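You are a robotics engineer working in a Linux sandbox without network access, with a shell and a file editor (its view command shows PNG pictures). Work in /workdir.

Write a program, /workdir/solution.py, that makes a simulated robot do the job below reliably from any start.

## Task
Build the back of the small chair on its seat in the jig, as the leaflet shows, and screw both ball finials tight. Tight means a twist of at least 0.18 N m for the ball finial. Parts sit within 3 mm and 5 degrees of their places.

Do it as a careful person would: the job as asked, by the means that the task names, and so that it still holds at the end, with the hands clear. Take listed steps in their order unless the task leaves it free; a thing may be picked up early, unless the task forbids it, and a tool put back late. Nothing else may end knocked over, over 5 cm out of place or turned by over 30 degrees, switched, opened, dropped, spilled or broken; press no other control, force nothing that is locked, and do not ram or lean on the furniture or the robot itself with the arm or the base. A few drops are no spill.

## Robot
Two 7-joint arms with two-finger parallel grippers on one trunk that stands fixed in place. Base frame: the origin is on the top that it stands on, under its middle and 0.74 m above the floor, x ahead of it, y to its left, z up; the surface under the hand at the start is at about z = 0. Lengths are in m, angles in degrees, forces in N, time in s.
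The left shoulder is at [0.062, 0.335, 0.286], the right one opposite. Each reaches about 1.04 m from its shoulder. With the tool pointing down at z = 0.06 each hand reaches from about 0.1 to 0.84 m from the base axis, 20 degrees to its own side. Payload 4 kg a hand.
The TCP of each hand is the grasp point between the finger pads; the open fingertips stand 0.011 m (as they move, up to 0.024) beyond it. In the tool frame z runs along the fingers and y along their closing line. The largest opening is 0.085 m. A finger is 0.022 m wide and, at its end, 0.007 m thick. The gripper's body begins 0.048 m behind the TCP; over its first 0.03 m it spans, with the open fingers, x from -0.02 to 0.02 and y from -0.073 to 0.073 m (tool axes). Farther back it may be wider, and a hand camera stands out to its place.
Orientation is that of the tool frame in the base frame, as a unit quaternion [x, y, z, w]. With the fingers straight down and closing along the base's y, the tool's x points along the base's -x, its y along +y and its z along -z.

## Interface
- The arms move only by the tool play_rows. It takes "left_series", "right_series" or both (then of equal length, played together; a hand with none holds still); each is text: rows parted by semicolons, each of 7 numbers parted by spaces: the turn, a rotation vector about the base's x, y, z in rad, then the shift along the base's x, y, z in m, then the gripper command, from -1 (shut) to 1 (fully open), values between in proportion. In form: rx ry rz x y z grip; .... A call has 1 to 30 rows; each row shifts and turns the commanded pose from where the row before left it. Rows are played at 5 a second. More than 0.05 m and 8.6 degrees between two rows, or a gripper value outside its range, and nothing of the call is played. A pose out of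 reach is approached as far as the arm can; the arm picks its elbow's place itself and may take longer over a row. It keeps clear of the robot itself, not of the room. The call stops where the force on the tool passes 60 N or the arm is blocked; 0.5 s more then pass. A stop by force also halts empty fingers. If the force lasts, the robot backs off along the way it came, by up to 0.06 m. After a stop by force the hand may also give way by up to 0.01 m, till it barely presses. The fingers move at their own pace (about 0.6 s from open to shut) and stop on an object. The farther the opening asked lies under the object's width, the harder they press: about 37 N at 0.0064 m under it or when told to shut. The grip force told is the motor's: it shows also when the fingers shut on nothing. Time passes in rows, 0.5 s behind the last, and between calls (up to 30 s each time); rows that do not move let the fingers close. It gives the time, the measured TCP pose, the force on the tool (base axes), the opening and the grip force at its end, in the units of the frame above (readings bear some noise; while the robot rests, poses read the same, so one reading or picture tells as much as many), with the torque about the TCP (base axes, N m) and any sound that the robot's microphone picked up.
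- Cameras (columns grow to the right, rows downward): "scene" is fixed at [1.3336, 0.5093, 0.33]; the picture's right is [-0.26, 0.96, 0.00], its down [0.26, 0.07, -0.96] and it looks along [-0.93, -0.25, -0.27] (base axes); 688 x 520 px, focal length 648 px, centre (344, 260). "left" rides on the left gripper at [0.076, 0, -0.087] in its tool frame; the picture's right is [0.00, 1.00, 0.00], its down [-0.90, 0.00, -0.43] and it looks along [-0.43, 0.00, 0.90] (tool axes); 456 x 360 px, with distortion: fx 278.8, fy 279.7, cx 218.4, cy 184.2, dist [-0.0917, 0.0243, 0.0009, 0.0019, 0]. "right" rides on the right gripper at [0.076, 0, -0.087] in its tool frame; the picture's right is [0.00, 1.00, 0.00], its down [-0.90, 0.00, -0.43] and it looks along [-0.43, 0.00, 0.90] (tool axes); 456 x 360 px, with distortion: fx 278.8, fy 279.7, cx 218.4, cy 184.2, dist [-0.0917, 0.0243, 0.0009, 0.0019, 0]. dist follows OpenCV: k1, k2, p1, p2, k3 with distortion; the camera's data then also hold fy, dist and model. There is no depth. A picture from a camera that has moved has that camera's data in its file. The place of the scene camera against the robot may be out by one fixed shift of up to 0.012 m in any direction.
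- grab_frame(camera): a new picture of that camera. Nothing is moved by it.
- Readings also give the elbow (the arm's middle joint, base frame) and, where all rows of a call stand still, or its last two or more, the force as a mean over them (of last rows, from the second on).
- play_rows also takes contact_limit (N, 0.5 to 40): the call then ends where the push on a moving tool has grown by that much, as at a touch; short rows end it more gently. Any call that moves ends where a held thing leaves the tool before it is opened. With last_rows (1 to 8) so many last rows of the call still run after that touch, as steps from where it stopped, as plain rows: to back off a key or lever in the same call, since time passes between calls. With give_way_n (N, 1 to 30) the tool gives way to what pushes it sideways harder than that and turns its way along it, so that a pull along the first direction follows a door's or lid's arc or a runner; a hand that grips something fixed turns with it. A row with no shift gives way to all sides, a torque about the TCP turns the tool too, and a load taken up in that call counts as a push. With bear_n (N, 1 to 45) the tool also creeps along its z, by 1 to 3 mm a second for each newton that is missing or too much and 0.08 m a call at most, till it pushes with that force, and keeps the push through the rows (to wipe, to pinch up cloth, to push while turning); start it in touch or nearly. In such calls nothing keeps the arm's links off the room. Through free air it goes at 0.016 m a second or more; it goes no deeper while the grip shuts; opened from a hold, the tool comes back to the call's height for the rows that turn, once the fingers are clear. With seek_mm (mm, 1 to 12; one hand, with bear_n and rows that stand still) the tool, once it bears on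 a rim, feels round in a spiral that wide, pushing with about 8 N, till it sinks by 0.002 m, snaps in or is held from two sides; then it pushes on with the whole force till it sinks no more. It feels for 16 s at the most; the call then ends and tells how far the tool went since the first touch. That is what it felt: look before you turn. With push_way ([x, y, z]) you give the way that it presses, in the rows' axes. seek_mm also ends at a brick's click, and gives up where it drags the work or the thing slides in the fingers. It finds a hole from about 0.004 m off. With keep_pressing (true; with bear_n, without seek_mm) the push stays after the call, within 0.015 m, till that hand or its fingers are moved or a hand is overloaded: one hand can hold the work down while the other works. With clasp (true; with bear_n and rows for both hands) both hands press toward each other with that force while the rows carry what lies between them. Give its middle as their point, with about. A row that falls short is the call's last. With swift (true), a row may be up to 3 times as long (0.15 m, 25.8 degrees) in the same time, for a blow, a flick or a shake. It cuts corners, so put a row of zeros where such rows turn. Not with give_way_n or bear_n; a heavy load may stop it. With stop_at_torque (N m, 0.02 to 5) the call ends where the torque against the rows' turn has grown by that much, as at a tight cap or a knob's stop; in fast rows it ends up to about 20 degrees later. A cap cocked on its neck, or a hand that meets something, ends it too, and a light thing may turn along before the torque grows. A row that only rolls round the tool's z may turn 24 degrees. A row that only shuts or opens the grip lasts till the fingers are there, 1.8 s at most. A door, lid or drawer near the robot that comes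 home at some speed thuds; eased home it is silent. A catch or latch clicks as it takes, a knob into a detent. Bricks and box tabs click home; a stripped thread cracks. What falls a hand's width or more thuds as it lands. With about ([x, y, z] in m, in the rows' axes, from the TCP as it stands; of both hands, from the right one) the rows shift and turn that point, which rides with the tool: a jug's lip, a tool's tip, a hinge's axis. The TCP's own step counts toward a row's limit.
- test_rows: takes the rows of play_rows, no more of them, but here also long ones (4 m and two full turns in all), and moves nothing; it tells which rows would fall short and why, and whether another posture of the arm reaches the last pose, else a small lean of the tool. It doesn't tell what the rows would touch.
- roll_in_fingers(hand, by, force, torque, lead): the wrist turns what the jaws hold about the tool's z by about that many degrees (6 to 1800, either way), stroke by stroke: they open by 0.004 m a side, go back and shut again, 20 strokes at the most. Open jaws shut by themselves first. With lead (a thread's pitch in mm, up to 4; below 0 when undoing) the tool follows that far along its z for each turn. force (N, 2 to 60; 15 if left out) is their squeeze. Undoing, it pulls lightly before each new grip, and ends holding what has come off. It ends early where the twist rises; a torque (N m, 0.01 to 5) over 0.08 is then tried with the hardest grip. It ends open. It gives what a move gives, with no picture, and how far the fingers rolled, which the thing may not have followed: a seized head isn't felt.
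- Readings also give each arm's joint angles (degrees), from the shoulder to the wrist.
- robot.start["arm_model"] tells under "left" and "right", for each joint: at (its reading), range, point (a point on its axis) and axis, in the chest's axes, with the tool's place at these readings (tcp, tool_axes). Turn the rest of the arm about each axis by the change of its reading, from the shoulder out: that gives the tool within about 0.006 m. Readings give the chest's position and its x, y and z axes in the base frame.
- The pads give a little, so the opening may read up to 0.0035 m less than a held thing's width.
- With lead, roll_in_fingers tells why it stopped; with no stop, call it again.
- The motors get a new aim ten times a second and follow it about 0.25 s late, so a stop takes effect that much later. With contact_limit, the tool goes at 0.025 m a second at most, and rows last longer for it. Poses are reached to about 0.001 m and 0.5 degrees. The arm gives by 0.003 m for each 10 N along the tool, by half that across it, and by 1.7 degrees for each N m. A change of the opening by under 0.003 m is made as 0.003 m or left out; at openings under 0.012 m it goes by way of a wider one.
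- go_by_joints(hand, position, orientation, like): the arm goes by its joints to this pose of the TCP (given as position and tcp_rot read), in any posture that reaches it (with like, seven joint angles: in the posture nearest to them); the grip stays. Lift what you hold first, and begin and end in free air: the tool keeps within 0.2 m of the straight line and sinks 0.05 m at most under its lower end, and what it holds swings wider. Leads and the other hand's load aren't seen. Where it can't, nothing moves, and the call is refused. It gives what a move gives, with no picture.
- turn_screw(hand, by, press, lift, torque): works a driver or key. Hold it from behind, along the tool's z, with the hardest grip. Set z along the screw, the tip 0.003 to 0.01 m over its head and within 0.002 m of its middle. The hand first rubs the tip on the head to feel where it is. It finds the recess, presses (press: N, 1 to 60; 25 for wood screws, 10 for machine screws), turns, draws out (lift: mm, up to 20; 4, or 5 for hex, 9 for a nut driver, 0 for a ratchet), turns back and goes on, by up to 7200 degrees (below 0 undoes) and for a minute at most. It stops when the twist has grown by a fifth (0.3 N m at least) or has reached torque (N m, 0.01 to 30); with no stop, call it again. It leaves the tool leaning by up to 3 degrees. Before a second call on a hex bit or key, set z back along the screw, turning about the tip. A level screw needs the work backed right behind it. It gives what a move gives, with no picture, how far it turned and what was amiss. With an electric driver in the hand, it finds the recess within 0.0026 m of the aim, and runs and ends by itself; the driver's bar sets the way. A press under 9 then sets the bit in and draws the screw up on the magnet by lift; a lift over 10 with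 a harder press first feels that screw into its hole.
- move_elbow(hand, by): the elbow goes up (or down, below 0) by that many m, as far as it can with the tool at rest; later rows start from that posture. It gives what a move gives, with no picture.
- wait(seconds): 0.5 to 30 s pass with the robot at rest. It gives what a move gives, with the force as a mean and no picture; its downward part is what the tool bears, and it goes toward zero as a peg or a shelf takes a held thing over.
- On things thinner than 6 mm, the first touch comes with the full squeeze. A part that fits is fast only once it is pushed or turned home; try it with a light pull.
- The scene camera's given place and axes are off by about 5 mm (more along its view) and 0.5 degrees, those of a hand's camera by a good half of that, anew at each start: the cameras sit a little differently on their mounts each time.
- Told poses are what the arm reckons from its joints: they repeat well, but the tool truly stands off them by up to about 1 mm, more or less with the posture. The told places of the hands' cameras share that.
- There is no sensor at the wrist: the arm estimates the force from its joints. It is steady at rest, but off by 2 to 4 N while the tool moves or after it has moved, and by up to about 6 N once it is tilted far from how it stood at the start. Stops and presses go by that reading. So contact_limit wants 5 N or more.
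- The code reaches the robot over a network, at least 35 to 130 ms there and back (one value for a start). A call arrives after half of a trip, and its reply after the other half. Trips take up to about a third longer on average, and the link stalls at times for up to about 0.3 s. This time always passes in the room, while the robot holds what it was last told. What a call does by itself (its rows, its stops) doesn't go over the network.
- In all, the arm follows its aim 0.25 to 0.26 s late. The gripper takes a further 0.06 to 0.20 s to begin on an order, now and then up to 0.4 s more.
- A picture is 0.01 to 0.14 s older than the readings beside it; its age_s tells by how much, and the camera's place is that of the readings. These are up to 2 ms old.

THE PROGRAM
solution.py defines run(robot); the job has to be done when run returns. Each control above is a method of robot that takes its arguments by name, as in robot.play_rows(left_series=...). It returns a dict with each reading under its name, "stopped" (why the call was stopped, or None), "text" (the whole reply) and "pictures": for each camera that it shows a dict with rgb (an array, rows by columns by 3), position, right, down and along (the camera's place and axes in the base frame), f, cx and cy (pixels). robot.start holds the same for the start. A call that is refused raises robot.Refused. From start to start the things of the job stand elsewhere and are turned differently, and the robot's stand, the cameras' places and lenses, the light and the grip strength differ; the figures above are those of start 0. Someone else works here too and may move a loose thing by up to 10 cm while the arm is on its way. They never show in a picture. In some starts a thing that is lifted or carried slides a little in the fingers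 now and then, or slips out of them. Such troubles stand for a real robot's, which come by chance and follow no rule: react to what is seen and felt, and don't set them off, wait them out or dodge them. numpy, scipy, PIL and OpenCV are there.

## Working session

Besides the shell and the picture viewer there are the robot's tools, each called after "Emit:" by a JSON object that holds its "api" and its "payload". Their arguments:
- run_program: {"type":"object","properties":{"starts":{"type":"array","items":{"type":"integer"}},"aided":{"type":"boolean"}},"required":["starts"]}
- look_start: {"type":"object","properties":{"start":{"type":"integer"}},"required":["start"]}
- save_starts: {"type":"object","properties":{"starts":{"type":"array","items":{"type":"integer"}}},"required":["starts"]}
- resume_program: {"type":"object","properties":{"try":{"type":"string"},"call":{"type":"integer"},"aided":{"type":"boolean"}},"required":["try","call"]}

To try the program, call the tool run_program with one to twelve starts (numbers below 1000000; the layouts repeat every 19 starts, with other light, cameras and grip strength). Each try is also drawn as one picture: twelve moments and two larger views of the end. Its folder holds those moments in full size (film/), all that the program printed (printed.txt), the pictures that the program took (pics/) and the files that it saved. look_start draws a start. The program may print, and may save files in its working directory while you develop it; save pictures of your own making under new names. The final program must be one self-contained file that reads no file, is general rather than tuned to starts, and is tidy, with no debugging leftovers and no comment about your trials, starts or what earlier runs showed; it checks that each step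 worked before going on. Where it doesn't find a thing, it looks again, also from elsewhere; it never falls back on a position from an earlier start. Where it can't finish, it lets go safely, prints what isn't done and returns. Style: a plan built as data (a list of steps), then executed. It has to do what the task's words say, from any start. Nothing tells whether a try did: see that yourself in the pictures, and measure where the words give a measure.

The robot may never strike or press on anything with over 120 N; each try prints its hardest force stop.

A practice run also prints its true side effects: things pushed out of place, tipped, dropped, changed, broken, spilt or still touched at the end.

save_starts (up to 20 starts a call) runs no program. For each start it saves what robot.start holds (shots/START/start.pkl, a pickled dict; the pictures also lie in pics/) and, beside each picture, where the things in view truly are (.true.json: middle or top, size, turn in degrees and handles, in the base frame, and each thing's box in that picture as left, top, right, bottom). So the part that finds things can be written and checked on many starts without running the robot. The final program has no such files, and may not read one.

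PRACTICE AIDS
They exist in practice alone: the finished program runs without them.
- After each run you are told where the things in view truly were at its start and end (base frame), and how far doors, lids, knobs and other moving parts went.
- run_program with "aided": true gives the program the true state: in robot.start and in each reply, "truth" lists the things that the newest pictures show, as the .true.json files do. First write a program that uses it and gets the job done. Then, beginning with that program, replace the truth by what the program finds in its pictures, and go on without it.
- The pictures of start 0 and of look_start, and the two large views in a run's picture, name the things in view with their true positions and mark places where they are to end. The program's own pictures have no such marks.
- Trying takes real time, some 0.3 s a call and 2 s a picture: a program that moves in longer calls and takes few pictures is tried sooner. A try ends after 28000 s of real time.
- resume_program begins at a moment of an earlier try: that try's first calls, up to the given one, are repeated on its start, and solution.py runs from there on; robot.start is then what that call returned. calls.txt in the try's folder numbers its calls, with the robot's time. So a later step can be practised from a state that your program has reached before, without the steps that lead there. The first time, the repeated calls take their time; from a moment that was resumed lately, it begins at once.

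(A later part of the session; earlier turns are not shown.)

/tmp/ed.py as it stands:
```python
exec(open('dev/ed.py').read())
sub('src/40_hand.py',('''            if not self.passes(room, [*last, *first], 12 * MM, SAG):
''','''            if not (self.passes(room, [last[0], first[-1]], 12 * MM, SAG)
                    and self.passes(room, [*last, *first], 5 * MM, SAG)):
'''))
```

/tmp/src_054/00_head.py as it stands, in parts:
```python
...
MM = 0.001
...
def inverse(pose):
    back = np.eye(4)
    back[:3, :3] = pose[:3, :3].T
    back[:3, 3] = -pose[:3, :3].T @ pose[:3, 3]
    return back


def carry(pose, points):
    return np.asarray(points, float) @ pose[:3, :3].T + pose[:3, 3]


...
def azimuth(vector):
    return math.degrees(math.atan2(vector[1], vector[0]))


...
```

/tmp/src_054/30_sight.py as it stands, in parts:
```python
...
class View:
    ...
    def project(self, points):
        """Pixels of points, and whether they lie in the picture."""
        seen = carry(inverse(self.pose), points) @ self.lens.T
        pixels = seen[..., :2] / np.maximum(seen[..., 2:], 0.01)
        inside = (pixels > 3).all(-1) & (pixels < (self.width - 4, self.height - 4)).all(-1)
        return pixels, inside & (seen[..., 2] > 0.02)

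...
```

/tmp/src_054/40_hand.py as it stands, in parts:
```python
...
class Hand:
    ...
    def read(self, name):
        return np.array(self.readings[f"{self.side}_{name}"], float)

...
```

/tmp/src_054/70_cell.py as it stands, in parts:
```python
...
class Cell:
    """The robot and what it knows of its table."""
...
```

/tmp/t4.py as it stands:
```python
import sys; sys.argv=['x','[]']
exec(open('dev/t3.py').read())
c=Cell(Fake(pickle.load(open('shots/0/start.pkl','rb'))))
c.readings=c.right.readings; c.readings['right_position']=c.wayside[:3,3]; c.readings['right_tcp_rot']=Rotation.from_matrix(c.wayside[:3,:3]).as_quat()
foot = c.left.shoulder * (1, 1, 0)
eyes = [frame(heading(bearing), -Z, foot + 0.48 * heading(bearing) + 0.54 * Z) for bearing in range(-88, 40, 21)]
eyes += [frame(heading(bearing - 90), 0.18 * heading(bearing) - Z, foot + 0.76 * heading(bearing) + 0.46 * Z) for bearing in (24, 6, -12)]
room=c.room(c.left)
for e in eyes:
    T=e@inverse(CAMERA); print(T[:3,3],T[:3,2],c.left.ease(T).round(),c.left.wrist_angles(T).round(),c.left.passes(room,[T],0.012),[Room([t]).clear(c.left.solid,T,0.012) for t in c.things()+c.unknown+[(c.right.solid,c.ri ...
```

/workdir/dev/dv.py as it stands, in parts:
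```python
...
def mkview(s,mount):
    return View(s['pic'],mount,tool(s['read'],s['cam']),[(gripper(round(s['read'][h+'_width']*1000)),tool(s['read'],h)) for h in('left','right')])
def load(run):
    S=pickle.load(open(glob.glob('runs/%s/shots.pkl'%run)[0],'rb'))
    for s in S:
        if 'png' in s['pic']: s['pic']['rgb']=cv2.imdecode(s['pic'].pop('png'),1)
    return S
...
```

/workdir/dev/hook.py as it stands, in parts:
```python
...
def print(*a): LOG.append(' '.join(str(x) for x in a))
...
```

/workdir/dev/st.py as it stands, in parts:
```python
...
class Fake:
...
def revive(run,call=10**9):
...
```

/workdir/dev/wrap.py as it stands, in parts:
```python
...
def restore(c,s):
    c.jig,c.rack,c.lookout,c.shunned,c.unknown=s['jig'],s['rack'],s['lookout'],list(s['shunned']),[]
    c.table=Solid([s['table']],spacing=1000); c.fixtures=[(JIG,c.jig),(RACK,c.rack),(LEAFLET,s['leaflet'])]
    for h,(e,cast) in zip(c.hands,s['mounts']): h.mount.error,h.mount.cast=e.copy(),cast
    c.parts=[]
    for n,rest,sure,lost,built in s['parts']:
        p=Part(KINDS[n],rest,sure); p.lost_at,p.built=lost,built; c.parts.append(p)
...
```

View /workdir/runs/055_start182/film.png

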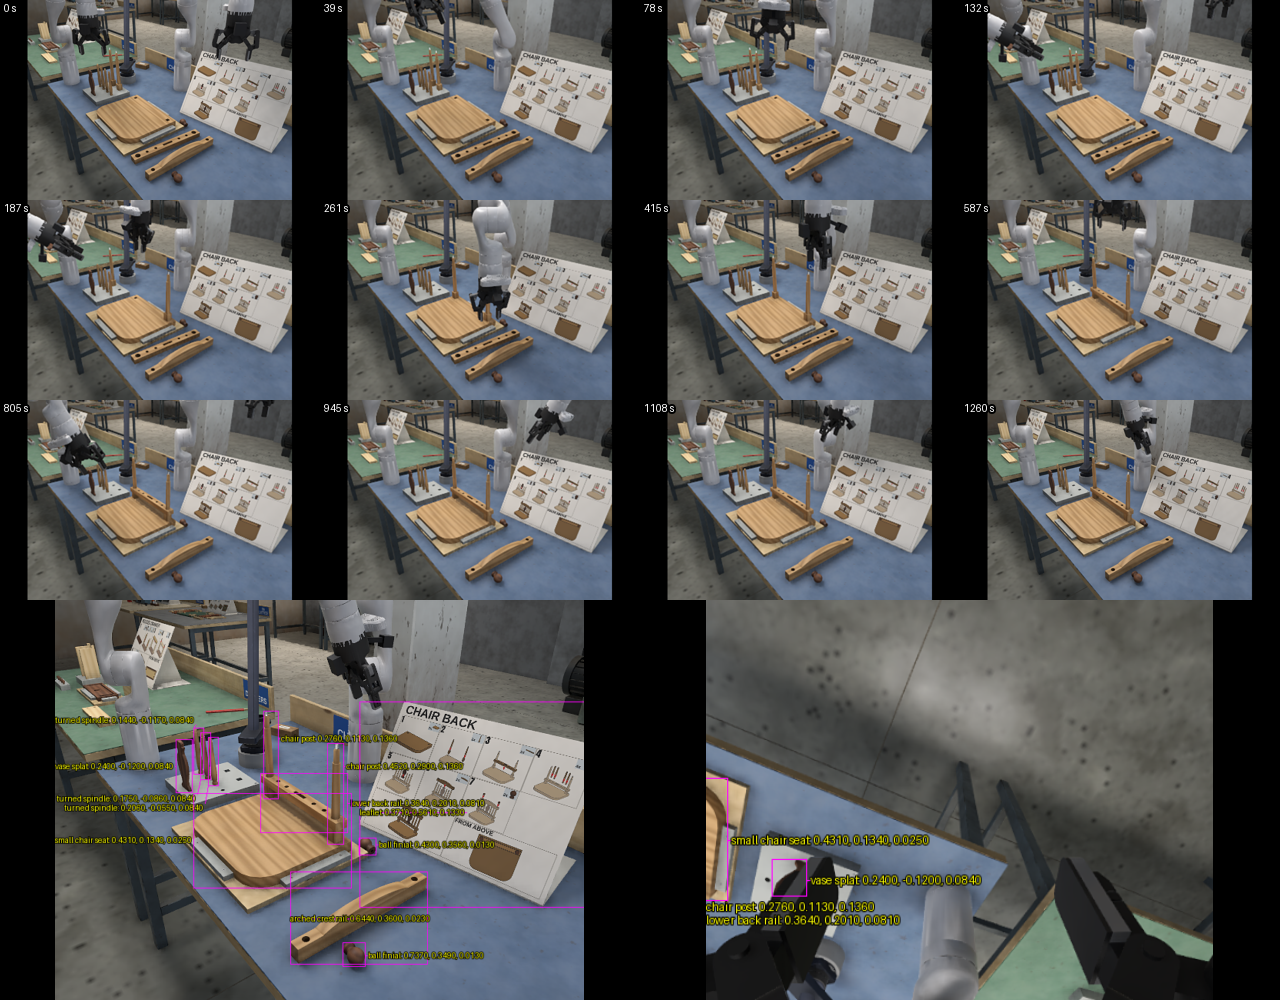

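View /workdir/start0/pics/000_scene.png

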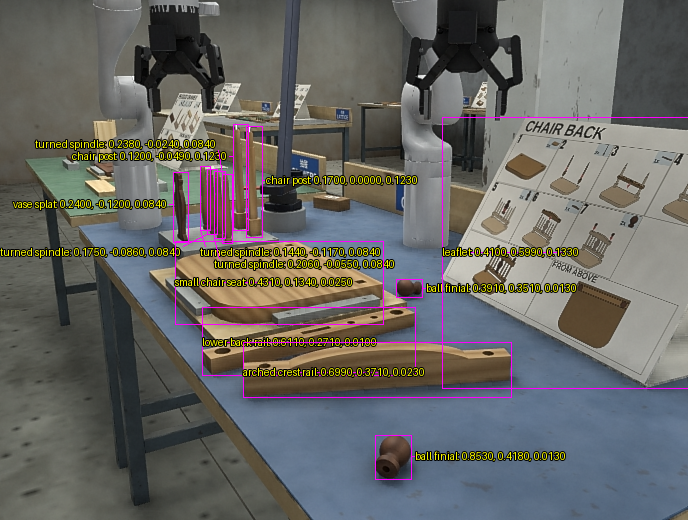

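```bash
cd /workdir; cat src/50_find.py | sed -n 1,75p; cat dev/pm.py dev/pp.py dev/st.py; cat src/60_grasp.py
```

```text
# -------------------------------------------------------------------------------- finding

def lattice(middle, half, heights, cell):
    steps = np.arange(-half, half, cell)
    return np.stack(np.meshgrid(middle[0] + steps, middle[1] + steps, heights, indexing="ij"), -1)


def votes(views, rate, points):
    """How the views rate the pixels of these points, summed. A hand has no vote."""
    total = np.zeros(points.shape[:-1], np.float32)
    for view in views:
        pixels, inside = view.project(points)
        columns, rows = np.round(pixels[inside]).astype(int).T
        total[inside] += (rate(view) * ~view.mask(view.hands, 3))[rows, columns]
    return total


def find_table(views):
    """The space over the table, which is the hull of the largest blue patch."""
    views[0].mount.cast = np.percentile([view.warmth for view in views], 10) + 0.185
    views[0].mount.dusk = np.median(np.concatenate([view.light[view.blue] for view in views])) + 0.15
    points = lattice(np.mean([view.pose[:3, 3] for view in views], axis=0), 1.0, [0.0], 0.01)[:, :, 0]
    blue = votes(views, lambda view: 1.5 * view.blue - 0.5, points) > 0
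    labels, _ = ndimage.label(ndimage.binary_closing(blue, iterations=2))
    patch = points[labels == 1 + np.argmax(np.bincount(labels.ravel(), minlength=2)[1:])] / MM
    if len(patch) < 100:
        raise Setback("the table is not in view")
    return Solid([np.vstack([patch - 50 * Z, patch + 300 * Z])], spacing=1000)


def find_footprint(views, solid, height, shows, table, depth=np.inf):
    """The pose at which a solid's footprint, up to this depth behind its front, stands out best from the table."""
    cell, half = 5 * MM, solid.high[:2]
    points = lattice(table.middle, max(table.high - table.middle), [height], cell)[:, :, 0]
    seen = np.clip(votes(views, lambda view: 1.0 * shows(view) - view.blue, points), -1, 1)
    seen *= table.within(points.reshape(-1, 3), 0).reshape(seen.shape)
    around = lattice((0, 0), cell * round(np.hypot(*half) / cell + 6), [0.0], cell)[:, :, 0]
    best = (-np.inf, None)
    for yaw in range(0, 360, 2):
        local = carry(turn(Z, -yaw), around)[..., :2]
        beyond = np.where(local[..., 1] + half[1] < depth, (np.abs(local) - half).max(-1), np.inf)
        core, rim = (beyond < 0) & (beyond > -0.04), (beyond > 0) & (beyond < 0.02)
        match = cv2.filter2D(seen, -1, core / core.sum() - rim / rim.sum(), borderType=cv2.BORDER_CONSTANT)
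        x, y, _ = points[np.unravel_index(np.argmax(match), match.shape)]
        best = max(best, (match.max(), shift(x, y) @ turn(Z, yaw)), key=lambda option: option[0])
    return best[1]


def find_lumps(views, kind, points, table, things):
    """Clouds of the points at which the views agree on unknown wood of this kind's colour, the largest first."""
    def shows(view):
        return view.dark_wood if kind.dark else view.wood & ~view.dark_wood

    alike = [(solid, pose) for solid, pose in things if solid is LEAFLET or solid in (DARK if kind.dark else LIGHT)]
    rating = votes(views, lambda view: shows(view) & ~view.mask(alike, 3), points)
    filled = rating > 1.2
    spots, rating = points[filled], rating[filled]
    for view in views:
        rating -= 1.5 * votes([view], lambda _: ~shows(view), spots) * ~covered(view.pose[:3, 3], spots, things)
    filled[filled] = (rating > 1.2) & table.within(spots, -5 * MM) & ~inside(things, spots, 0)
    labels, count = ndimage.label(ndimage.binary_dilation(filled))
    lumps = [points[filled & (labels == label)] for label in range(1, count + 1)]
    return sorted((lump for lump in lumps if len(lump) > 8), key=len, reverse=True)[:8]


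def ridge_rating(view, kind, jig, things):
    """A function that tells for rods, given by their ends, how well they stand out from what is beside them.

    A round rod shows warmer than flat wood does. Of a rail, the shaded side that faces the camera shows.
    """
    square = bool(kind.axis[0])
    tint = -0.12 * view.light if square else view.warmth - 0.5 * view.redness + 0.1 * view.light
    tint, wood = cv2.GaussianBlur(tint, (0, 0), 1.2), view.wood | square & ~view.blue
    known = (view.mask([thing for thing in things if thing[0] in LIGHT and thing[0] is not JIG], 2)
             | view.mask([(JIG, jig)], 2) & ~view.mask([(SEAT_FACE, jig)], -2))
# usage: pm.py RUN "tags or a-b" cols scale
import sys,cv2,glob,pickle,numpy as np
run=sys.argv[1]; cols=int(sys.argv[3]) if len(sys.argv)>3 else 3; sc=float(sys.argv[4]) if len(sys.argv)>4 else 1
want=[]
for w in sys.argv[2].split():
    a=[int(x) for x in w.split('-')]; want+=range(a[0],a[-1]+1)
ims=[]
for s in pickle.load(open(glob.glob('runs/%s/shots.pkl'%run)[0],'rb')):
    if int(s['tag']) in want:
        im=cv2.imdecode(s['pic']['png'],1)[...,::-1]; im=cv2.resize((255*(im/255.)**0.8).astype(np.uint8),(int(456*sc),int(360*sc)),interpolation=cv2.INTER_CUBIC if sc>1 else cv2.INTER_AREA); cv2.putText(im,s['tag']+s['cam'][0],(3,14),0,0.5,(0,255,255),1); ims.append(im)
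while len(ims)%cols: ims.append(ims[0]*0)
cv2.imwrite('/tmp/m.png',np.vstack([np.hstack(ims[i:i+cols]) for i in range(0,len(ims),cols)]))
# montage from a run's pics folder: pp.py RUN "tags or a-b" cols scale
import sys,cv2,glob,numpy as np,os
run=sys.argv[1]; cols=int(sys.argv[3]); sc=float(sys.argv[4]); want=[]
for w in sys.argv[2].split():
    a=[int(x) for x in w.split('-')]; want+=range(a[0],a[-1]+1)
ims=[]
for f in sorted(glob.glob(f'runs/{run}/pics/*.png'),key=lambda f:int(os.path.basename(f).split('_')[0])):
    n=os.path.basename(f)
    if int(n.split('_')[0]) in want:
        im=cv2.resize((255*(cv2.imread(f)/255.)**0.8).astype(np.uint8),(int(456*sc),int(360*sc)),interpolation=cv2.INTER_CUBIC if sc>1 else cv2.INTER_AREA); cv2.putText(im,n[:-4],(3,14),0,0.5,(0,255,255),1); ims.append(im)
while len(ims)%cols: ims.append(ims[0]*0)
cv2.imwrite('/tmp/m.png',np.vstack([np.hstack(ims[i:i+cols]) for i in range(0,len(ims),cols)]))
# offline: rebuild a Cell from a run's saved state.  c,S=revive(run,call)
exec(open('dev/t4.py').read().split("if __name__")[0])
KINDS={k.name:k for k in (POST,SPINDLE,SPLAT,RAIL,CREST,FINIAL)}
_w=open('dev/wrap.py').read(); exec(_w[_w.index('def restore'):_w.index("wrap(Cell,'next_part'")])
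class Fake:
    class Refused(Exception): pass
    def __init__(s,st): s.start=st
def revive(run,call=10**9):
    S=load(run); n=int(run.split('start')[1])%19
    st=pickle.load(open(f'shots/{n}/start.pkl','rb'))
    s=[s for s in pickle.load(open(f'runs/{run}/states.pkl','rb')) if s['n']<=call][-1]
    c=Cell(Fake(st)); restore(c,s)
    c.left.readings.update([x for x in S if int(x['tag'])<=call][-1]['read'])
    for h in c.hands: h.aim=h.pose
    return c,S
# --------------------------------------------------------------------------------- grasps

HOVER = 0.045  # how far over its grasp a hand stops for a last look

# Where on the pads a part is taken (in mm aside of their middle and behind their tips), and the cost of that.
PAD_SPOTS = [(0, 12, 0), (0, 7, 0.4), (-4, 8, 0.5), (4, 8, 0.5), (0, 4, 1), (-7, 4, 1.5), (7, 4, 1.5),
             (0, 2.5, 1.5), (-9.3, 1.9, 2.5), (9.3, 1.9, 2.5)]

Grasp = namedtuple("Grasp", "pose width cost")  # the tool's pose in the part's frame
Hold = namedtuple("Hold", "cost grasp pose opening lead")  # a grasp as it is used on a part at this pose


@lru_cache(maxsize=None)
def grasps(kind):
    found = []
    for grip, side, tilt in itertools.product(kind.grips, (1, -1), range(0, 360, 15)):
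        along = carry(turn(grip.across, tilt), X if grip.across[2] else Z)
        pose = frame(np.cross(side * grip.across, along), along, np.multiply(grip.point, MM))
        found += [Grasp(pose @ place(-x, 0, bite - fingertip(grip.width)), round(grip.width), grip.cost + cost)
                  for x, bite, cost in PAD_SPOTS]
    return found


@lru_cache(maxsize=None)
def closes(kind, index):
    """Whether the pads alone touch the part in this grasp."""
    grasp = grasps(kind)[index]
    return Room([(kind.solid, shift())]).clear(gripper(grasp.width + 3), grasp.pose, 0)


def free_above(room, tool, width, opening):
    """Whether a hand with this opening stays clear on its way down to a grasp of this width."""
    shut = tool @ place(0, 0, fingertip(width) - fingertip(opening))
    return all(room.clear(gripper(opening), pose, 1.4 * MM) for pose in
               [shut] + [raised(tool, height) for height in (0.012, 0.025, 0.05, 0.08, 0.12, 0.16, 0.2)])


class Stand:
    """The ways in which a hand, coming straight down, can hold a part at this pose.

    lead tells how far the part has to be lifted from there to be out of its hole, or off its posts.
    Poses of the tool near the shunned ones cost more.
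    """

    def __init__(self, hand, kind, pose, things, shunned):
        self.others, self.room = Room(things), Room([*things, (kind.solid, pose)])
        lead = next((mm for mm in range(250) if self.others.clear(kind.solid, raised(pose, mm * MM), -0.3 * MM)), 0)
        self.kind, self.lead = kind, lead * MM * (lead > 2)
        self.poses = pose @ np.array(kind.alike)
        self.tools = self.poses[:, None] @ np.array([grasp.pose for grasp in grasps(kind)])
        tilt = np.degrees(np.arccos(np.clip(-self.tools[..., 2, 2], -1, 1)))
        lean = np.degrees(np.arcsin(np.clip(np.abs(self.tools[..., 2, 1]), 0, 1)))
        fair = (tilt < 62) & (lean < 25)
        ease = np.minimum(*(hand.ease(raised(self.tools[fair], height)) for height in (0, self.lead + HOVER)))
        self.costs = np.full(tilt.shape, np.inf)
        self.costs[fair] = np.where(ease > 0, np.clip(1 - ease / 25, 0, 1), np.inf)
        self.costs += (tilt / 30) ** 2 + (lean / 8) ** 2 + [grasp.cost / 2 for grasp in grasps(kind)]
        if kind is POST and self.lead:  # only its square block keeps it from rolling out of line with its hole
            self.costs[:, [grasp.width < 20 for grasp in grasps(kind)]] = np.inf
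        for tool in shunned:
            self.costs += 5 * ((np.linalg.norm(self.tools[..., :3, 3] - tool[:3, 3], axis=-1) < 0.02)
                               & ((self.tools[..., :3, :3] * tool[:3, :3]).sum((-1, -2)) > 2.8))
        self.holds = {}

    def use(self, which, index):
        """The hold that a grasp gives on the part in one of its like turns, or None."""
        if (which, index) not in self.holds:
            grasp, tool, hold = grasps(self.kind)[index], self.tools[which, index], None
            wide, narrow = min(grasp.width + 22, OPEN), grasp.width + 9
            if (closes(self.kind, index) and free_above(self.room, tool, grasp.width, narrow)
                    and free_above(self.others, tool, grasp.width, max(grasp.width - 8, 0))):
                roomy = free_above(self.room, tool, grasp.width, wide)
                ample = roomy and self.room.clear(gripper(wide), raised(tool, 6 * MM), 6 * MM)
                hold = Hold(self.costs[which, index] + 2 - roomy - ample, grasp, self.poses[which],
                            wide if roomy else narrow, self.lead)
            self.holds[which, index] = hold
        return self.holds[which, index]

    def hold(self, index, before=None):
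        """The best use of a grasp here, or None. Turning the part from its pose before costs a little."""
        turning = np.zeros(len(self.poses))
        if before is not None:
            turning = (3 - (self.poses[:, :3, :3] * before[:3, :3]).sum((1, 2))) / 3
        bounds, best = self.costs[:, index] + turning, None
        for which in np.argsort(bounds):
            if bounds[which] >= (best.cost if best else np.inf):
                break
            hold = self.use(which, index)
            if hold and (not best or hold.cost + turning[which] < best.cost):
                best = hold._replace(cost=hold.cost + turning[which])
        return best

    def ranked(self):
        """The holds that can be had here, the likeliest first."""
        bounds = self.costs.min(0)
        return filter(None, map(self.hold, np.argsort(bounds)[:np.isfinite(bounds).sum()]))

    def varied(self):
        """The likeliest hold for each place along a rail and each turn of the tool."""
        holds = {}
        for hold in itertools.islice(self.ranked(), 250):
            holds.setdefault((round(hold.grasp.pose[0, 3] / 0.035), *hold.grasp.pose[:3, 1:3].round().flat), hold)
        return [*holds.values()]


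Route = namedtuple("Route", "cost take give")
NO_ROUTE = Route(np.inf, None, None)


def route(start, goal, limit=np.inf):
    """The best grasp that serves at both stands, if it costs less than limit."""
    bounds, best = start.costs.min(0) + goal.costs.min(0), NO_ROUTE
    for index in np.argsort(bounds):
        if bounds[index] >= min(best.cost, limit):
            break
        take = start.hold(index)
        give = take and goal.hold(index, take.pose)
        if give and take.cost + give.cost < min(best.cost, limit):
            best = Route(take.cost + give.cost, take, give)
    return best


def lowest(solid, pose):
    """The middle of the lowest face, edge or corner of a solid."""
    corners = carry(pose, solid.corners)
    return corners[corners[:, 2] < corners[:, 2].min() + 0.5 * MM].mean(0)


def openness(kind, pose, skins):
    """The room round a part's freest grip: to these points where they stand high over it, and where they are low."""
    ways = skins - carry(pose, [grip.point for grip in kind.grips] * np.array(MM))[:, None]
    gaps = np.linalg.norm(ways[..., :2], axis=-1)
    return sum(gaps.min(1, where=ways[..., 2] > height, initial=enough)
               for height, enough in ((0.03, 0.09), (-3 * MM, 0.035))).max()


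def laid_flat(kind, pose):
    """The turn in which a part lies on the long side that is lowest now."""
    sides = [sign * axis for axis in np.eye(3) for sign in (1, -1) if not axis @ kind.axis]
    up = max(sides, key=lambda side: pose[2, :3] @ side)
    return inverse(frame(kind.axis, up, (0, 0, 0)))


def meetings(giver, taker, first, second, spots):
    """Poses of a part at which both hands hold it in these grasps from above, the easiest first."""
    slant = inverse(frame(X + Y, -(first.pose[:3, 2] + second.pose[:3, 2]), (0, 0, 0)))
    poses = np.array([shift(*spot) @ yaw @ slant for spot in spots for yaw in half_turns(24)])
    ease = np.min([hand.ease(poses @ grasp.pose @ shift(z=-back)) for back in (0, 0.07)
                   for hand, grasp in ((giver, first), (taker, second))], axis=0)
    return poses[np.argsort(-ease)[:np.count_nonzero(ease > 5)]]
```

```bash
cd /workdir; ls runs/055_start182/pics | tr '\n' ' '; cat dev/mast.py | head -50
```

```text
455_left.json 455_left.png 462_left.json 462_left.png 465_left.json 465_left.png 468_left.json 468_left.png 473_left.json 473_left.png 476_left.json 476_left.png 479_left.json 479_left.png 482_left.json 482_left.png 485_left.json 485_left.png 488_left.json 488_left.png 491_left.json 491_left.png 496_left.json 496_left.png 508_left.json 508_left.png 515_left.json 515_left.png 518_left.json 518_left.png 525_right.json 525_right.png 533_right.json 533_right.png 541_right.json 541_right.png 548_left.json 548_left.png 554_left.json 554_left.png 558_left.json 558_left.png 561_left.json 561_left.png 565_left.json 565_left.png 572_left.json 572_left.png 576_left.json 576_left.png 593_left.json 593_left.png 600_left.json 600_left.png 604_left.json 604_left.png 621_left.json 621_left.png 630_left.json 630_left.png 637_left.json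 637_left.png 658_left.json 658_left.png 666_left.json 666_left.png 673_left.json 673_left.png 694_left.json 694_left.png 702_left.json 702_left.png 709_left.json 709_left.png 728_left.json 728_left.png 736_left.json 736_left.png 743_left.json 743_left.png 761_left.json 761_left.png 769_left.json 769_left.png 776_left.json 776_left.png # overlay of the mast model on pictures: mast.py "run:tag ..." 
import sys; A=sys.argv[1:]; sys.argv=['x']
exec(open('dev/st.py').read())
if len(A)>1: exec(open(A[1]).read())
ims=[]; cache={}
for w in A[0].split():
    run,tag=w.split(':')
    if run not in cache: cache={run:revive(run)}
    c,S=cache[run]; s=[s for s in S if int(s['tag'])==int(tag)][0]; v=mkview(s,(c.left if s['cam']=='left' else c.right).mount); sc=1.5
    im=cv2.resize((255*(v.rgb[...,::-1]/255.)**0.65).astype(np.uint8),None,fx=sc,fy=sc,interpolation=cv2.INTER_CUBIC)
    for piece in MAST.pieces:
        if piece[:,2].max()>0.5: piece=np.minimum(piece,(9,9,0.3))
        if carry(inverse(v.pose),piece)[:,2].min()>0.01: cv2.polylines(im,[cv2.convexHull(np.round(v.project(piece)[0]*sc).astype(np.int32))],True,(0,255,0),1)
    cv2.putText(im,w[-7:]+str((v.pose[:3,3]*1000).round()),(3,14),0,0.5,(0,255,255),1); ims.append(im)
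while len(ims)%2: ims.append(ims[0]*0)
cv2.imwrite('/tmp/m.png',np.vstack([np.hstack(ims[i:i+2]) for i in range(0,len(ims),2)]))
```

```bash
cd /workdir; python3 dev/pp.py 055_start182 "473-496 548-565" 4 0.9
```

```text
(no output)
```

View /tmp/m.png

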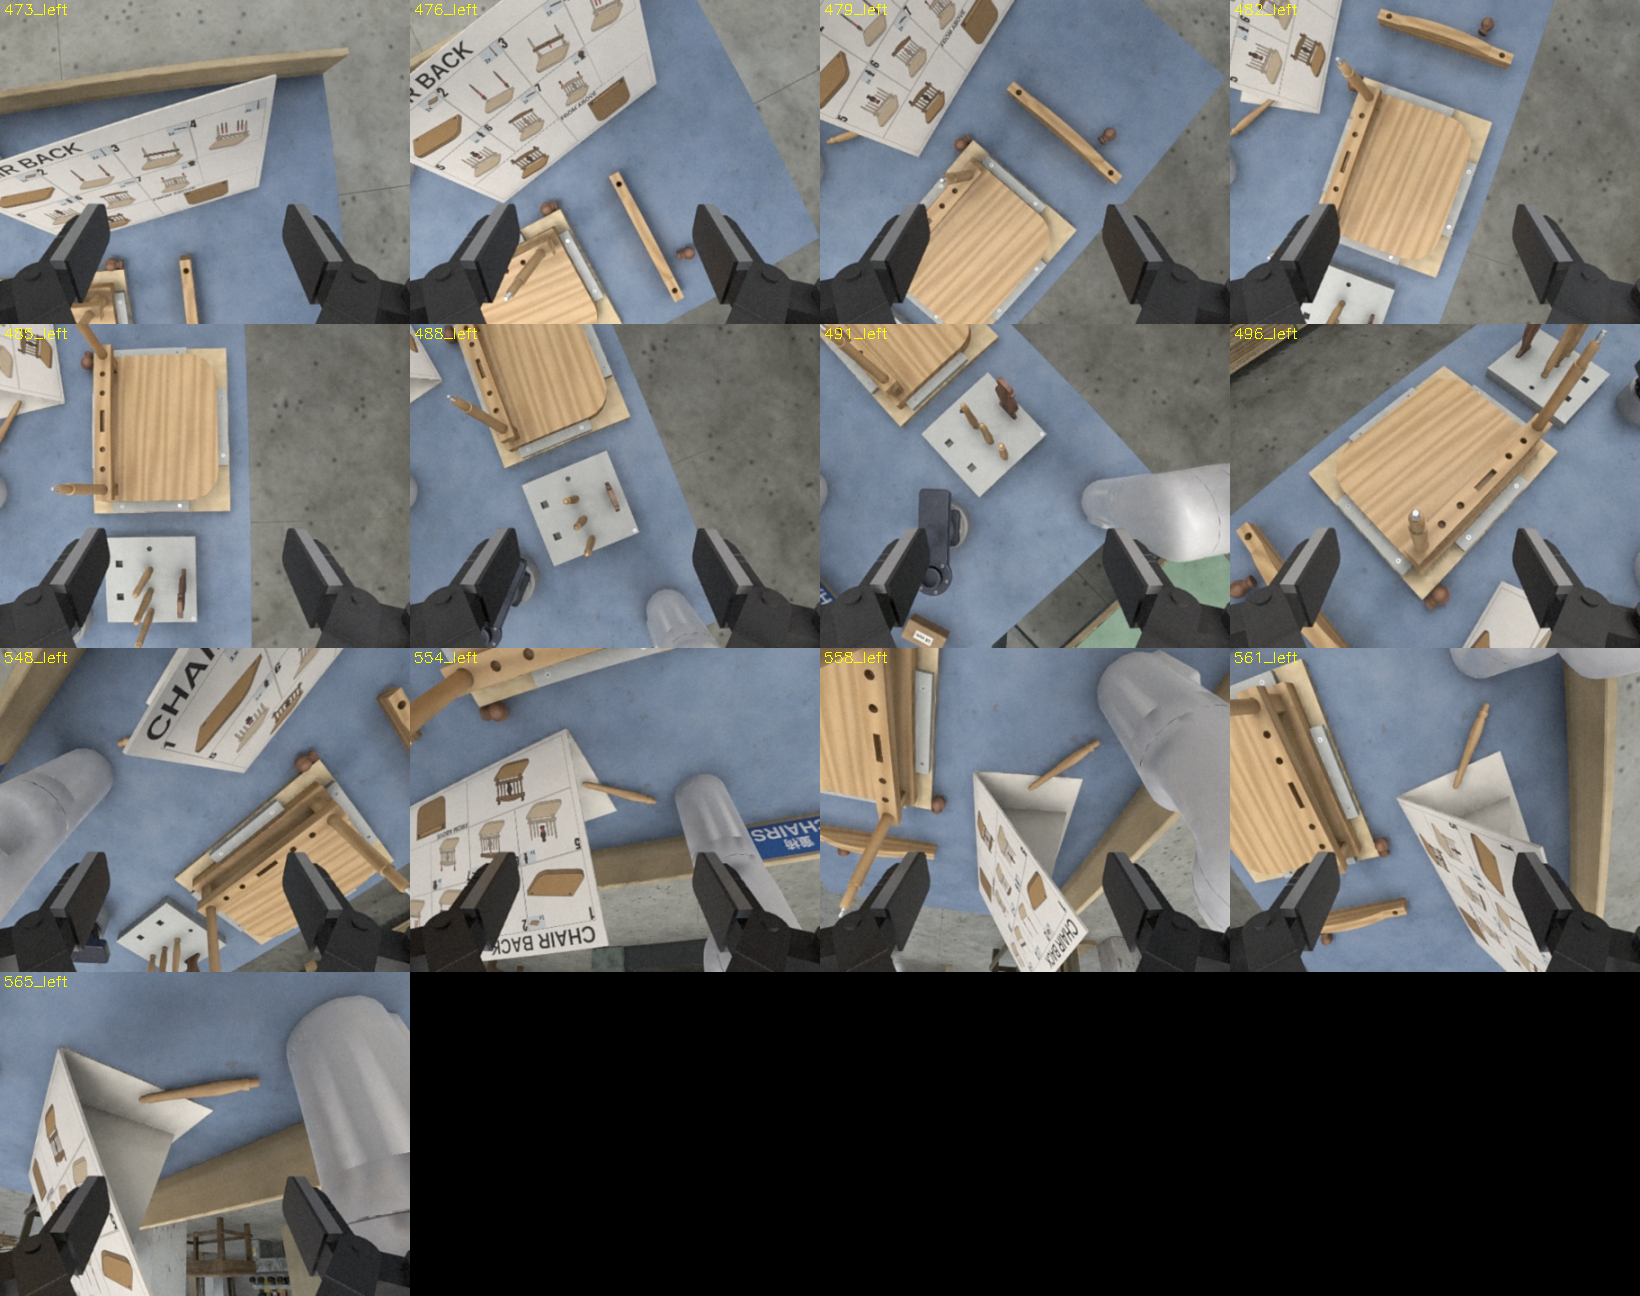

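```bash
cd /workdir; cat > /tmp/bb.py <<'EOF'
import sys; sys.argv=['x']
exec(open('dev/st.py').read())
def J(c,p): return (carry(inverse(c.jig),p)*1000).round().astype(int)
c,S=revive('055_start182')
print([ (s['tag'],s['cam']) for s in S])
print('table hull in jig frame'); T=J(c,c.table.corners); print(T.min(0),T.max(0))
print('column',J(c,c.left.shoulder),'leaflet',J(c,c.fixtures[-1][1][:3,3]))
ims=[]
for i in (3,4,21,22,23,24):
    s=S[i]; v=mkview(s,c.left.mount); sc=1.5
    im=cv2.resize((255*(v.rgb[...,::-1]/255.)**0.7).astype(np.uint8),None,fx=sc,fy=sc,interpolation=cv2.INTER_CUBIC)
    Y0=int(sys.argv[1]) if len(sys.argv)>1 else 535
    for y,z,col in ((Y0,0,(0,255,0)),(Y0,100,(0,255,255)),(Y0,150,(0,0,255)),(Y0,200,(255,0,255))):
        P=carry(c.jig,np.array([(x,y,z) for x in range(-600,700,8)])*MM); px,ins=v.project(P)
        for q in px[ins]: cv2.circle(im,tuple(np.round(q*sc).astype(int)),1,col,-1)
    cv2.putText(im,s['tag'],(3,14),0,0.5,(0,255,255),1); ims.append(im)
cv2.imwrite('/tmp/m.png',np.vstack([np.hstack(ims[i:i+3]) for i in range(0,len(ims),3)]))
EOF
OMP_NUM_THREADS=1 python3 /tmp/bb.py
```

```text
[('6', 'left'), ('9', 'left'), ('12', 'left'), ('17', 'left'), ('20', 'left'), ('23', 'left'), ('26', 'left'), ('29', 'left'), ('32', 'left'), ('35', 'left'), ('40', 'left'), ('51', 'left'), ('58', 'left'), ('61', 'left'), ('68', 'right'), ('75', 'right'), ('83', 'right'), ('90', 'left'), ('95', 'left'), ('99', 'left'), ('102', 'left'), ('106', 'left'), ('112', 'left'), ('116', 'left'), ('133', 'left'), ('139', 'left'), ('143', 'left'), ('160', 'left'), ('168', 'left'), ('175', 'left'), ('195', 'left'), ('203', 'left'), ('210', 'left'), ('230', 'left'), ('238', 'left'), ('245', 'left'), ('263', 'left'), ('271', 'left'), ('278', 'left'), ('295', 'left'),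 ('303', 'left'), ('310', 'left')]
table hull in jig frame
[-668 -191  -50] [662 509 300]
column [-122  397  286] leaflet [259 344   0]
```

View /tmp/m.png

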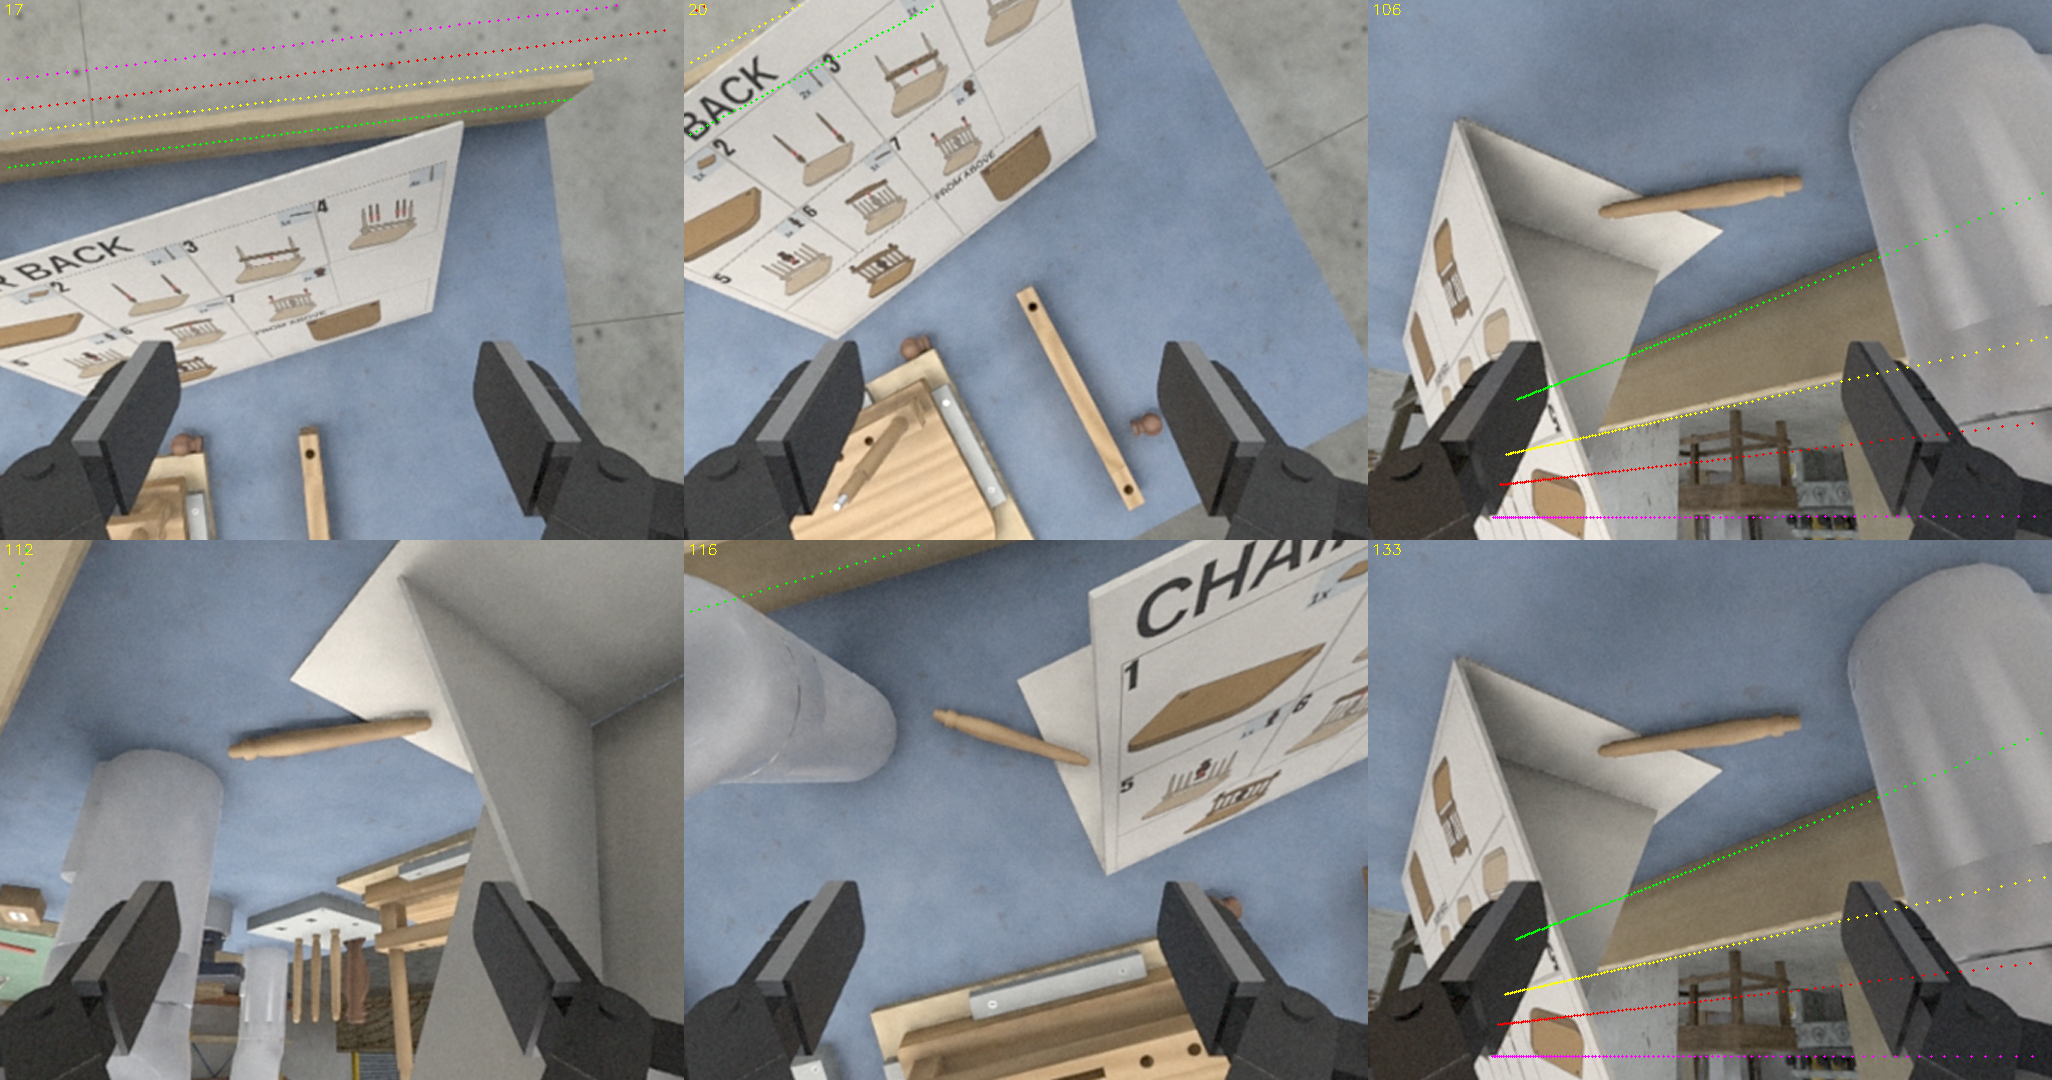

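```bash
cd /workdir; cat > /tmp/bb2.py <<'EOF'
import sys,glob,os; sys.argv=['x']
exec(open('dev/st.py').read())
def J(c,p): return (carry(inverse(c.jig),p)*1000).round().astype(int)
seen={}
for f in sorted(glob.glob('runs/*/states.pkl'))[::-1]:
    run=f.split('/')[1]; n=int(run.split('start')[1])%19
    if seen.get(n,0)>=2: continue
    try:
        s=pickle.load(open(f,'rb'))[0]
        st=pickle.load(open(f'shots/{n}/start.pkl','rb')); c=Cell(Fake(st)); restore(c,s)
    except Exception as e: print(run,'x',e); continue
    seen[n]=seen.get(n,0)+1
    T=J(c,c.table.corners); r=cv2.minAreaRect(T[:,:2].astype(np.float32))
    print(n,run,'yaw %.0f'%azimuth(c.jig[:3,0]),T.min(0)[:2],T.max(0)[:2],'rect',np.round(r[1]),'%.1f'%((r[2]+45)%90-45),'column',J(c,c.left.shoulder)[:2],'leaflet',J(c,c.fixtures[-1][1][:3,3])[:2],'%.0f'%azimuth((inverse(c.jig)@c.fixtures[-1][1])[:3,0]))
EOF
OMP_NUM_THREADS=1 python3 /tmp/bb2.py | sort -n
```

```text
0 040_start152 yaw 45 [-675 -188] [661 513] rect [ 700. 1337.] -0.1 column [-119  402] leaflet [313 344] -7
0 043_start171 yaw 45 [-662 -184] [660 516] rect [ 700. 1322.] 0.0 column [-120  404] leaflet [312 344] -7
1 039_start134 yaw 45 [-669 -185] [662 508] rect [ 693. 1330.] -0.1 column [-123  396] leaflet [240 392] -1
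1 040_start153 yaw 45 [-691 -184] [660 509] rect [ 693. 1351.] 0.0 column [-124  396] leaflet [240 392] -1
2 039_start135 yaw 45 [-662 -190] [660 517] rect [ 707. 1322.] 0.0 column [-121  397] leaflet [321 346] 10
2 040_start154 yaw 45 [-674 -186] [662 507] rect [1336.  693.] 0.0 column [-121  396] leaflet [321 346] 10
3 039_start136 yaw 45 [-661 -185] [654 508] rect [1315.  693.] 0.0 column [-120  404] leaflet [227 286] 3
3 040_start155 yaw 45 [-653 -192] [662 515] rect [ 707. 1315.] 0.0 column [-120  403] leaflet [227 286] 3
4 040_start156 yaw 45 [-668 -194] [662 514] rect [1330.  707.] 0.0 column [-119  403] leaflet [267 387] 2
4 041_start156 yaw 45 [-668 -194] [662 514] rect [1330.  707.] 0.0 column [-119  403] leaflet [267 387] 2
5 039_start138 yaw 45 [-659 -191] [657 510] rect [1316.  701.] 0.0 column [-23 407] leaflet [355 327] 12
5 040_start157 yaw 45 [-645 -188] [663 520] rect [1308.  707.] 0.1 column [-23 407] leaflet [355 326] 12
6 039_start139 yaw 45 [-661 -192] [661 516] rect [ 708. 1322.] -0.0 column [-122  406] leaflet [400 323] 2
6 040_start158 yaw 45 [-664 -193] [658 508] rect [ 700. 1323.] -0.1 column [-121  406] leaflet [399 323] 2
7 039_start140 yaw 45 [-657 -189] [672 511] rect [1329.  700.] 0.0 column [-22 395] leaflet [381 291] 1
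7 040_start159 yaw 45 [-664 -189] [659 511] rect [ 700. 1323.] -0.0 column [-23 396] leaflet [381 291] 1
8 039_start141 yaw 45 [-669 -191] [661 516] rect [ 707. 1329.] -0.1 column [-119  403] leaflet [224 323] -1
8 040_start160 yaw 45 [-661 -199] [662 515] rect [ 714. 1323.] 0.0 column [-119  402] leaflet [224 324] -1
9 039_start142 yaw 45 [-662 -196] [662 512] rect [1331.  702.] 1.5 column [-21 402] leaflet [308 362] 2
9 040_start161 yaw 45 [-667 -193] [656 507] rect [ 700. 1322.] -0.1 column [-19 402] leaflet [307 361] 2
10 049_start162 yaw 45 [-657 -192] [659 515] rect [ 707. 1316.] -0.1 column [-19 404] leaflet [316 330] -16
10 051_start162 yaw 45 [-657 -192] [659 515] rect [ 707. 1316.] -0.1 column [-19 404] leaflet [316 330] -16
11 047_start163 yaw 45 [-668 -192] [662 515] rect [ 707. 1330.] -0.1 column [-122  397] leaflet [259 344] 10
11 055_start182 yaw 45 [-668 -191] [662 509] rect [ 700. 1330.] -0.1 column [-122  397] leaflet [259 344] 10
12 036_start126 yaw 45 [-667 -192] [662 508] rect [ 700. 1329.] 0.0 column [-119  404] leaflet [347 365] -9
12 043_start164 yaw 45 [-661 -191] [662 516] rect [1323.  707.] 0.0 column [-120  404] leaflet [347 364] -9
13 036_start127 yaw 45 [-661 -185] [661 515] rect [ 700. 1322.] 0.0 column [-120  403] leaflet [305 340] 9
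13 043_start165 yaw 45 [-661 -187] [661 514] rect [ 700. 1322.] -0.1 column [-119  404] leaflet [305 340] 9
14 043_start166 yaw 45 [-662 -190] [661 511] rect [1323.  700.] 0.1 column [-120  405] leaflet [271 365] -9
14 046_start166 yaw 45 [-662 -190] [661 511] rect [1323.  700.] 0.1 column [-120  405] leaflet [271 365] -9
15 036_start129 yaw 45 [-662 -192] [668 517] rect [1329.  707.] 0.2 column [-123  396] leaflet [381 333] -9
15 043_start167 yaw 45 [-662 -184] [661 510] rect [ 694. 1323.] -0.0 column [-123  396] leaflet [382 333] -9
16 036_start130 yaw 45 [-654 -191] [662 517] rect [ 707. 1316.] -0.0 column [-69 403] leaflet [281 317] 2
16 043_start168 yaw 45 [-660 -185] [662 509] rect [ 693. 1322.] -0.1 column [-69 403] leaflet [282 317] 2
17 048_start169 yaw 45 [-661 -191] [662 510] rect [1323.  700.] 0.1 column [-70 405] leaflet [368 363] -2
17 050_start169 yaw 45 [-661 -191] [662 510] rect [1323.  700.] 0.1 column [-70 405] leaflet [368 363] -2
18 052_start170 yaw 45 [-664 -184] [658 474] rect [ 657. 1322.] -0.0 column [-125  408] leaflet [306 359] -7
18 053_start170 yaw 45 [-664 -184] [658 474] rect [ 657. 1322.] -0.0 column [-125  408] leaflet [306 359] -7
042_start156 x list index out of range
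```

```bash
cd /workdir; grep -n "fixtures" -r dev/*.py | cut -c1-260; sed -n '/^def restore/,/next_part/p' dev/wrap.py | cut -c1-300; cat dev/ed.py dev/mk.sh
```

```text
dev/links.py:12:        things=[('leaf',LEAFLET,c.fixtures[2][1]),('mast',MAST,shift())]+[(p[0],KINDS[p[0]].solid,p[1]) for p in st[-1]['parts'] if p[4]]
dev/sv.py:13:    true=seat_true(c.truth); lf=tru(c.truth,'leaflet')[0]; L=c.fixtures[2][1] if len(c.fixtures)>2 else shift()
dev/t3.py:15:    lf=tru(TR,'leaflet')[0]; c.fixtures=[(JIG,c.jig),(RACK,c.rack),(LEAFLET,shift(*lf['centre'][:2])@turn(Z,lf['yaw']))]
dev/wi.py:35:            if room.clear(k.solid,raised(P,0.0006),0.0003) and (z==0 or any(s.within(carry(inverse(p),mid)[None],0)[0] for s,p in c.fixtures[:2])): return P
dev/wrap.py:59:    STATES.append(dict(n=SPY.n,jig=c.jig,rack=c.rack,leaflet=c.fixtures[2][1],table=c.table.corners[ConvexHull(c.table.corners).vertices]/MM,lookout=c.lookout,
dev/wrap.py:63:    c.table=Solid([s['table']],spacing=1000); c.fixtures=[(JIG,c.jig),(RACK,c.rack),(LEAFLET,s['leaflet'])]
def restore(c,s):
    c.jig,c.rack,c.lookout,c.shunned,c.unknown=s['jig'],s['rack'],s['lookout'],list(s['shunned']),[]
    c.table=Solid([s['table']],spacing=1000); c.fixtures=[(JIG,c.jig),(RACK,c.rack),(LEAFLET,s['leaflet'])]
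    for h,(e,cast) in zip(c.hands,s['mounts']): h.mount.error,h.mount.cast=e.copy(),cast
    c.parts=[]
    for n,rest,sure,lost,built in s['parts']:
        p=Part(KINDS[n],rest,sure); p.lost_at,p.built=lost,built; c.parts.append(p)
wrap(Cell,'next_part',None,snap)
def sub(f,*pairs):
    f='/workdir/'+f; s=open(f).read()
    for a,b in pairs:
        if isinstance(a,tuple):
            i=s.index(a[0]); j=s.index(a[1],i) if a[1] else len(s); s=s[:i]+b+s[j:]
        else:
            assert s.count(a)==1,(f,a,s.count(a)); s=s.replace(a,b)
    open(f,'w').write(s)
#!/bin/sh
cd /workdir; cat src/*.py dev/hook.py dev/wrap.py "$@" > solution.py; python3 -m py_compile solution.py && echo built
```

```bash
cd /workdir; for r in runs/054_*; do echo "== $r"; grep -v '^done' $r/printed.txt | cut -c1-150 | sort | uniq -c | sort -rn | head -12; done
```

```text
== runs/054_start172
      1 third spindle: the spindle slipped out of the fingers
== runs/054_start173
      1 second post: the left hand did not arrive: out of reach
      1 look the back over: a post is not seen in its place
== runs/054_start174
      1 first finial: the finial is not tight
      1 first finial: the finial is no longer where it was
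== runs/054_start175
      1 lower rail: the lower rail slipped out of the fingers
      1 fourth spindle: the spindle slipped out of the fingers
== runs/054_start176
== runs/054_start177
== runs/054_start178
      2 fourth spindle: the spindle slipped out of the fingers
      1 fourth spindle: the fingers met something over the spindle
      1 crest rail: the crest rail slipped out of the fingers
== runs/054_start179
      1 third spindle: the spindle finds nothing to bear on
== runs/054_start180
== runs/054_start181
      1 first finial: the finial is no longer where it was
== runs/054_start182
     11 first spindle: the spindle does not come to sit in its place
      2 lower rail: the lower rail slipped out of the fingers
      1 not done: first spindle, second spindle, third spindle, fourth spindle, splat, crest rail, first finial, second finial, look the back over
      1 first spindle: the spindle slipped out of the fingers
== runs/054_start183
      2 fourth spindle: the spindle slipped out of the fingers
      1 lower rail: the lower rail slipped out of the fingers
```

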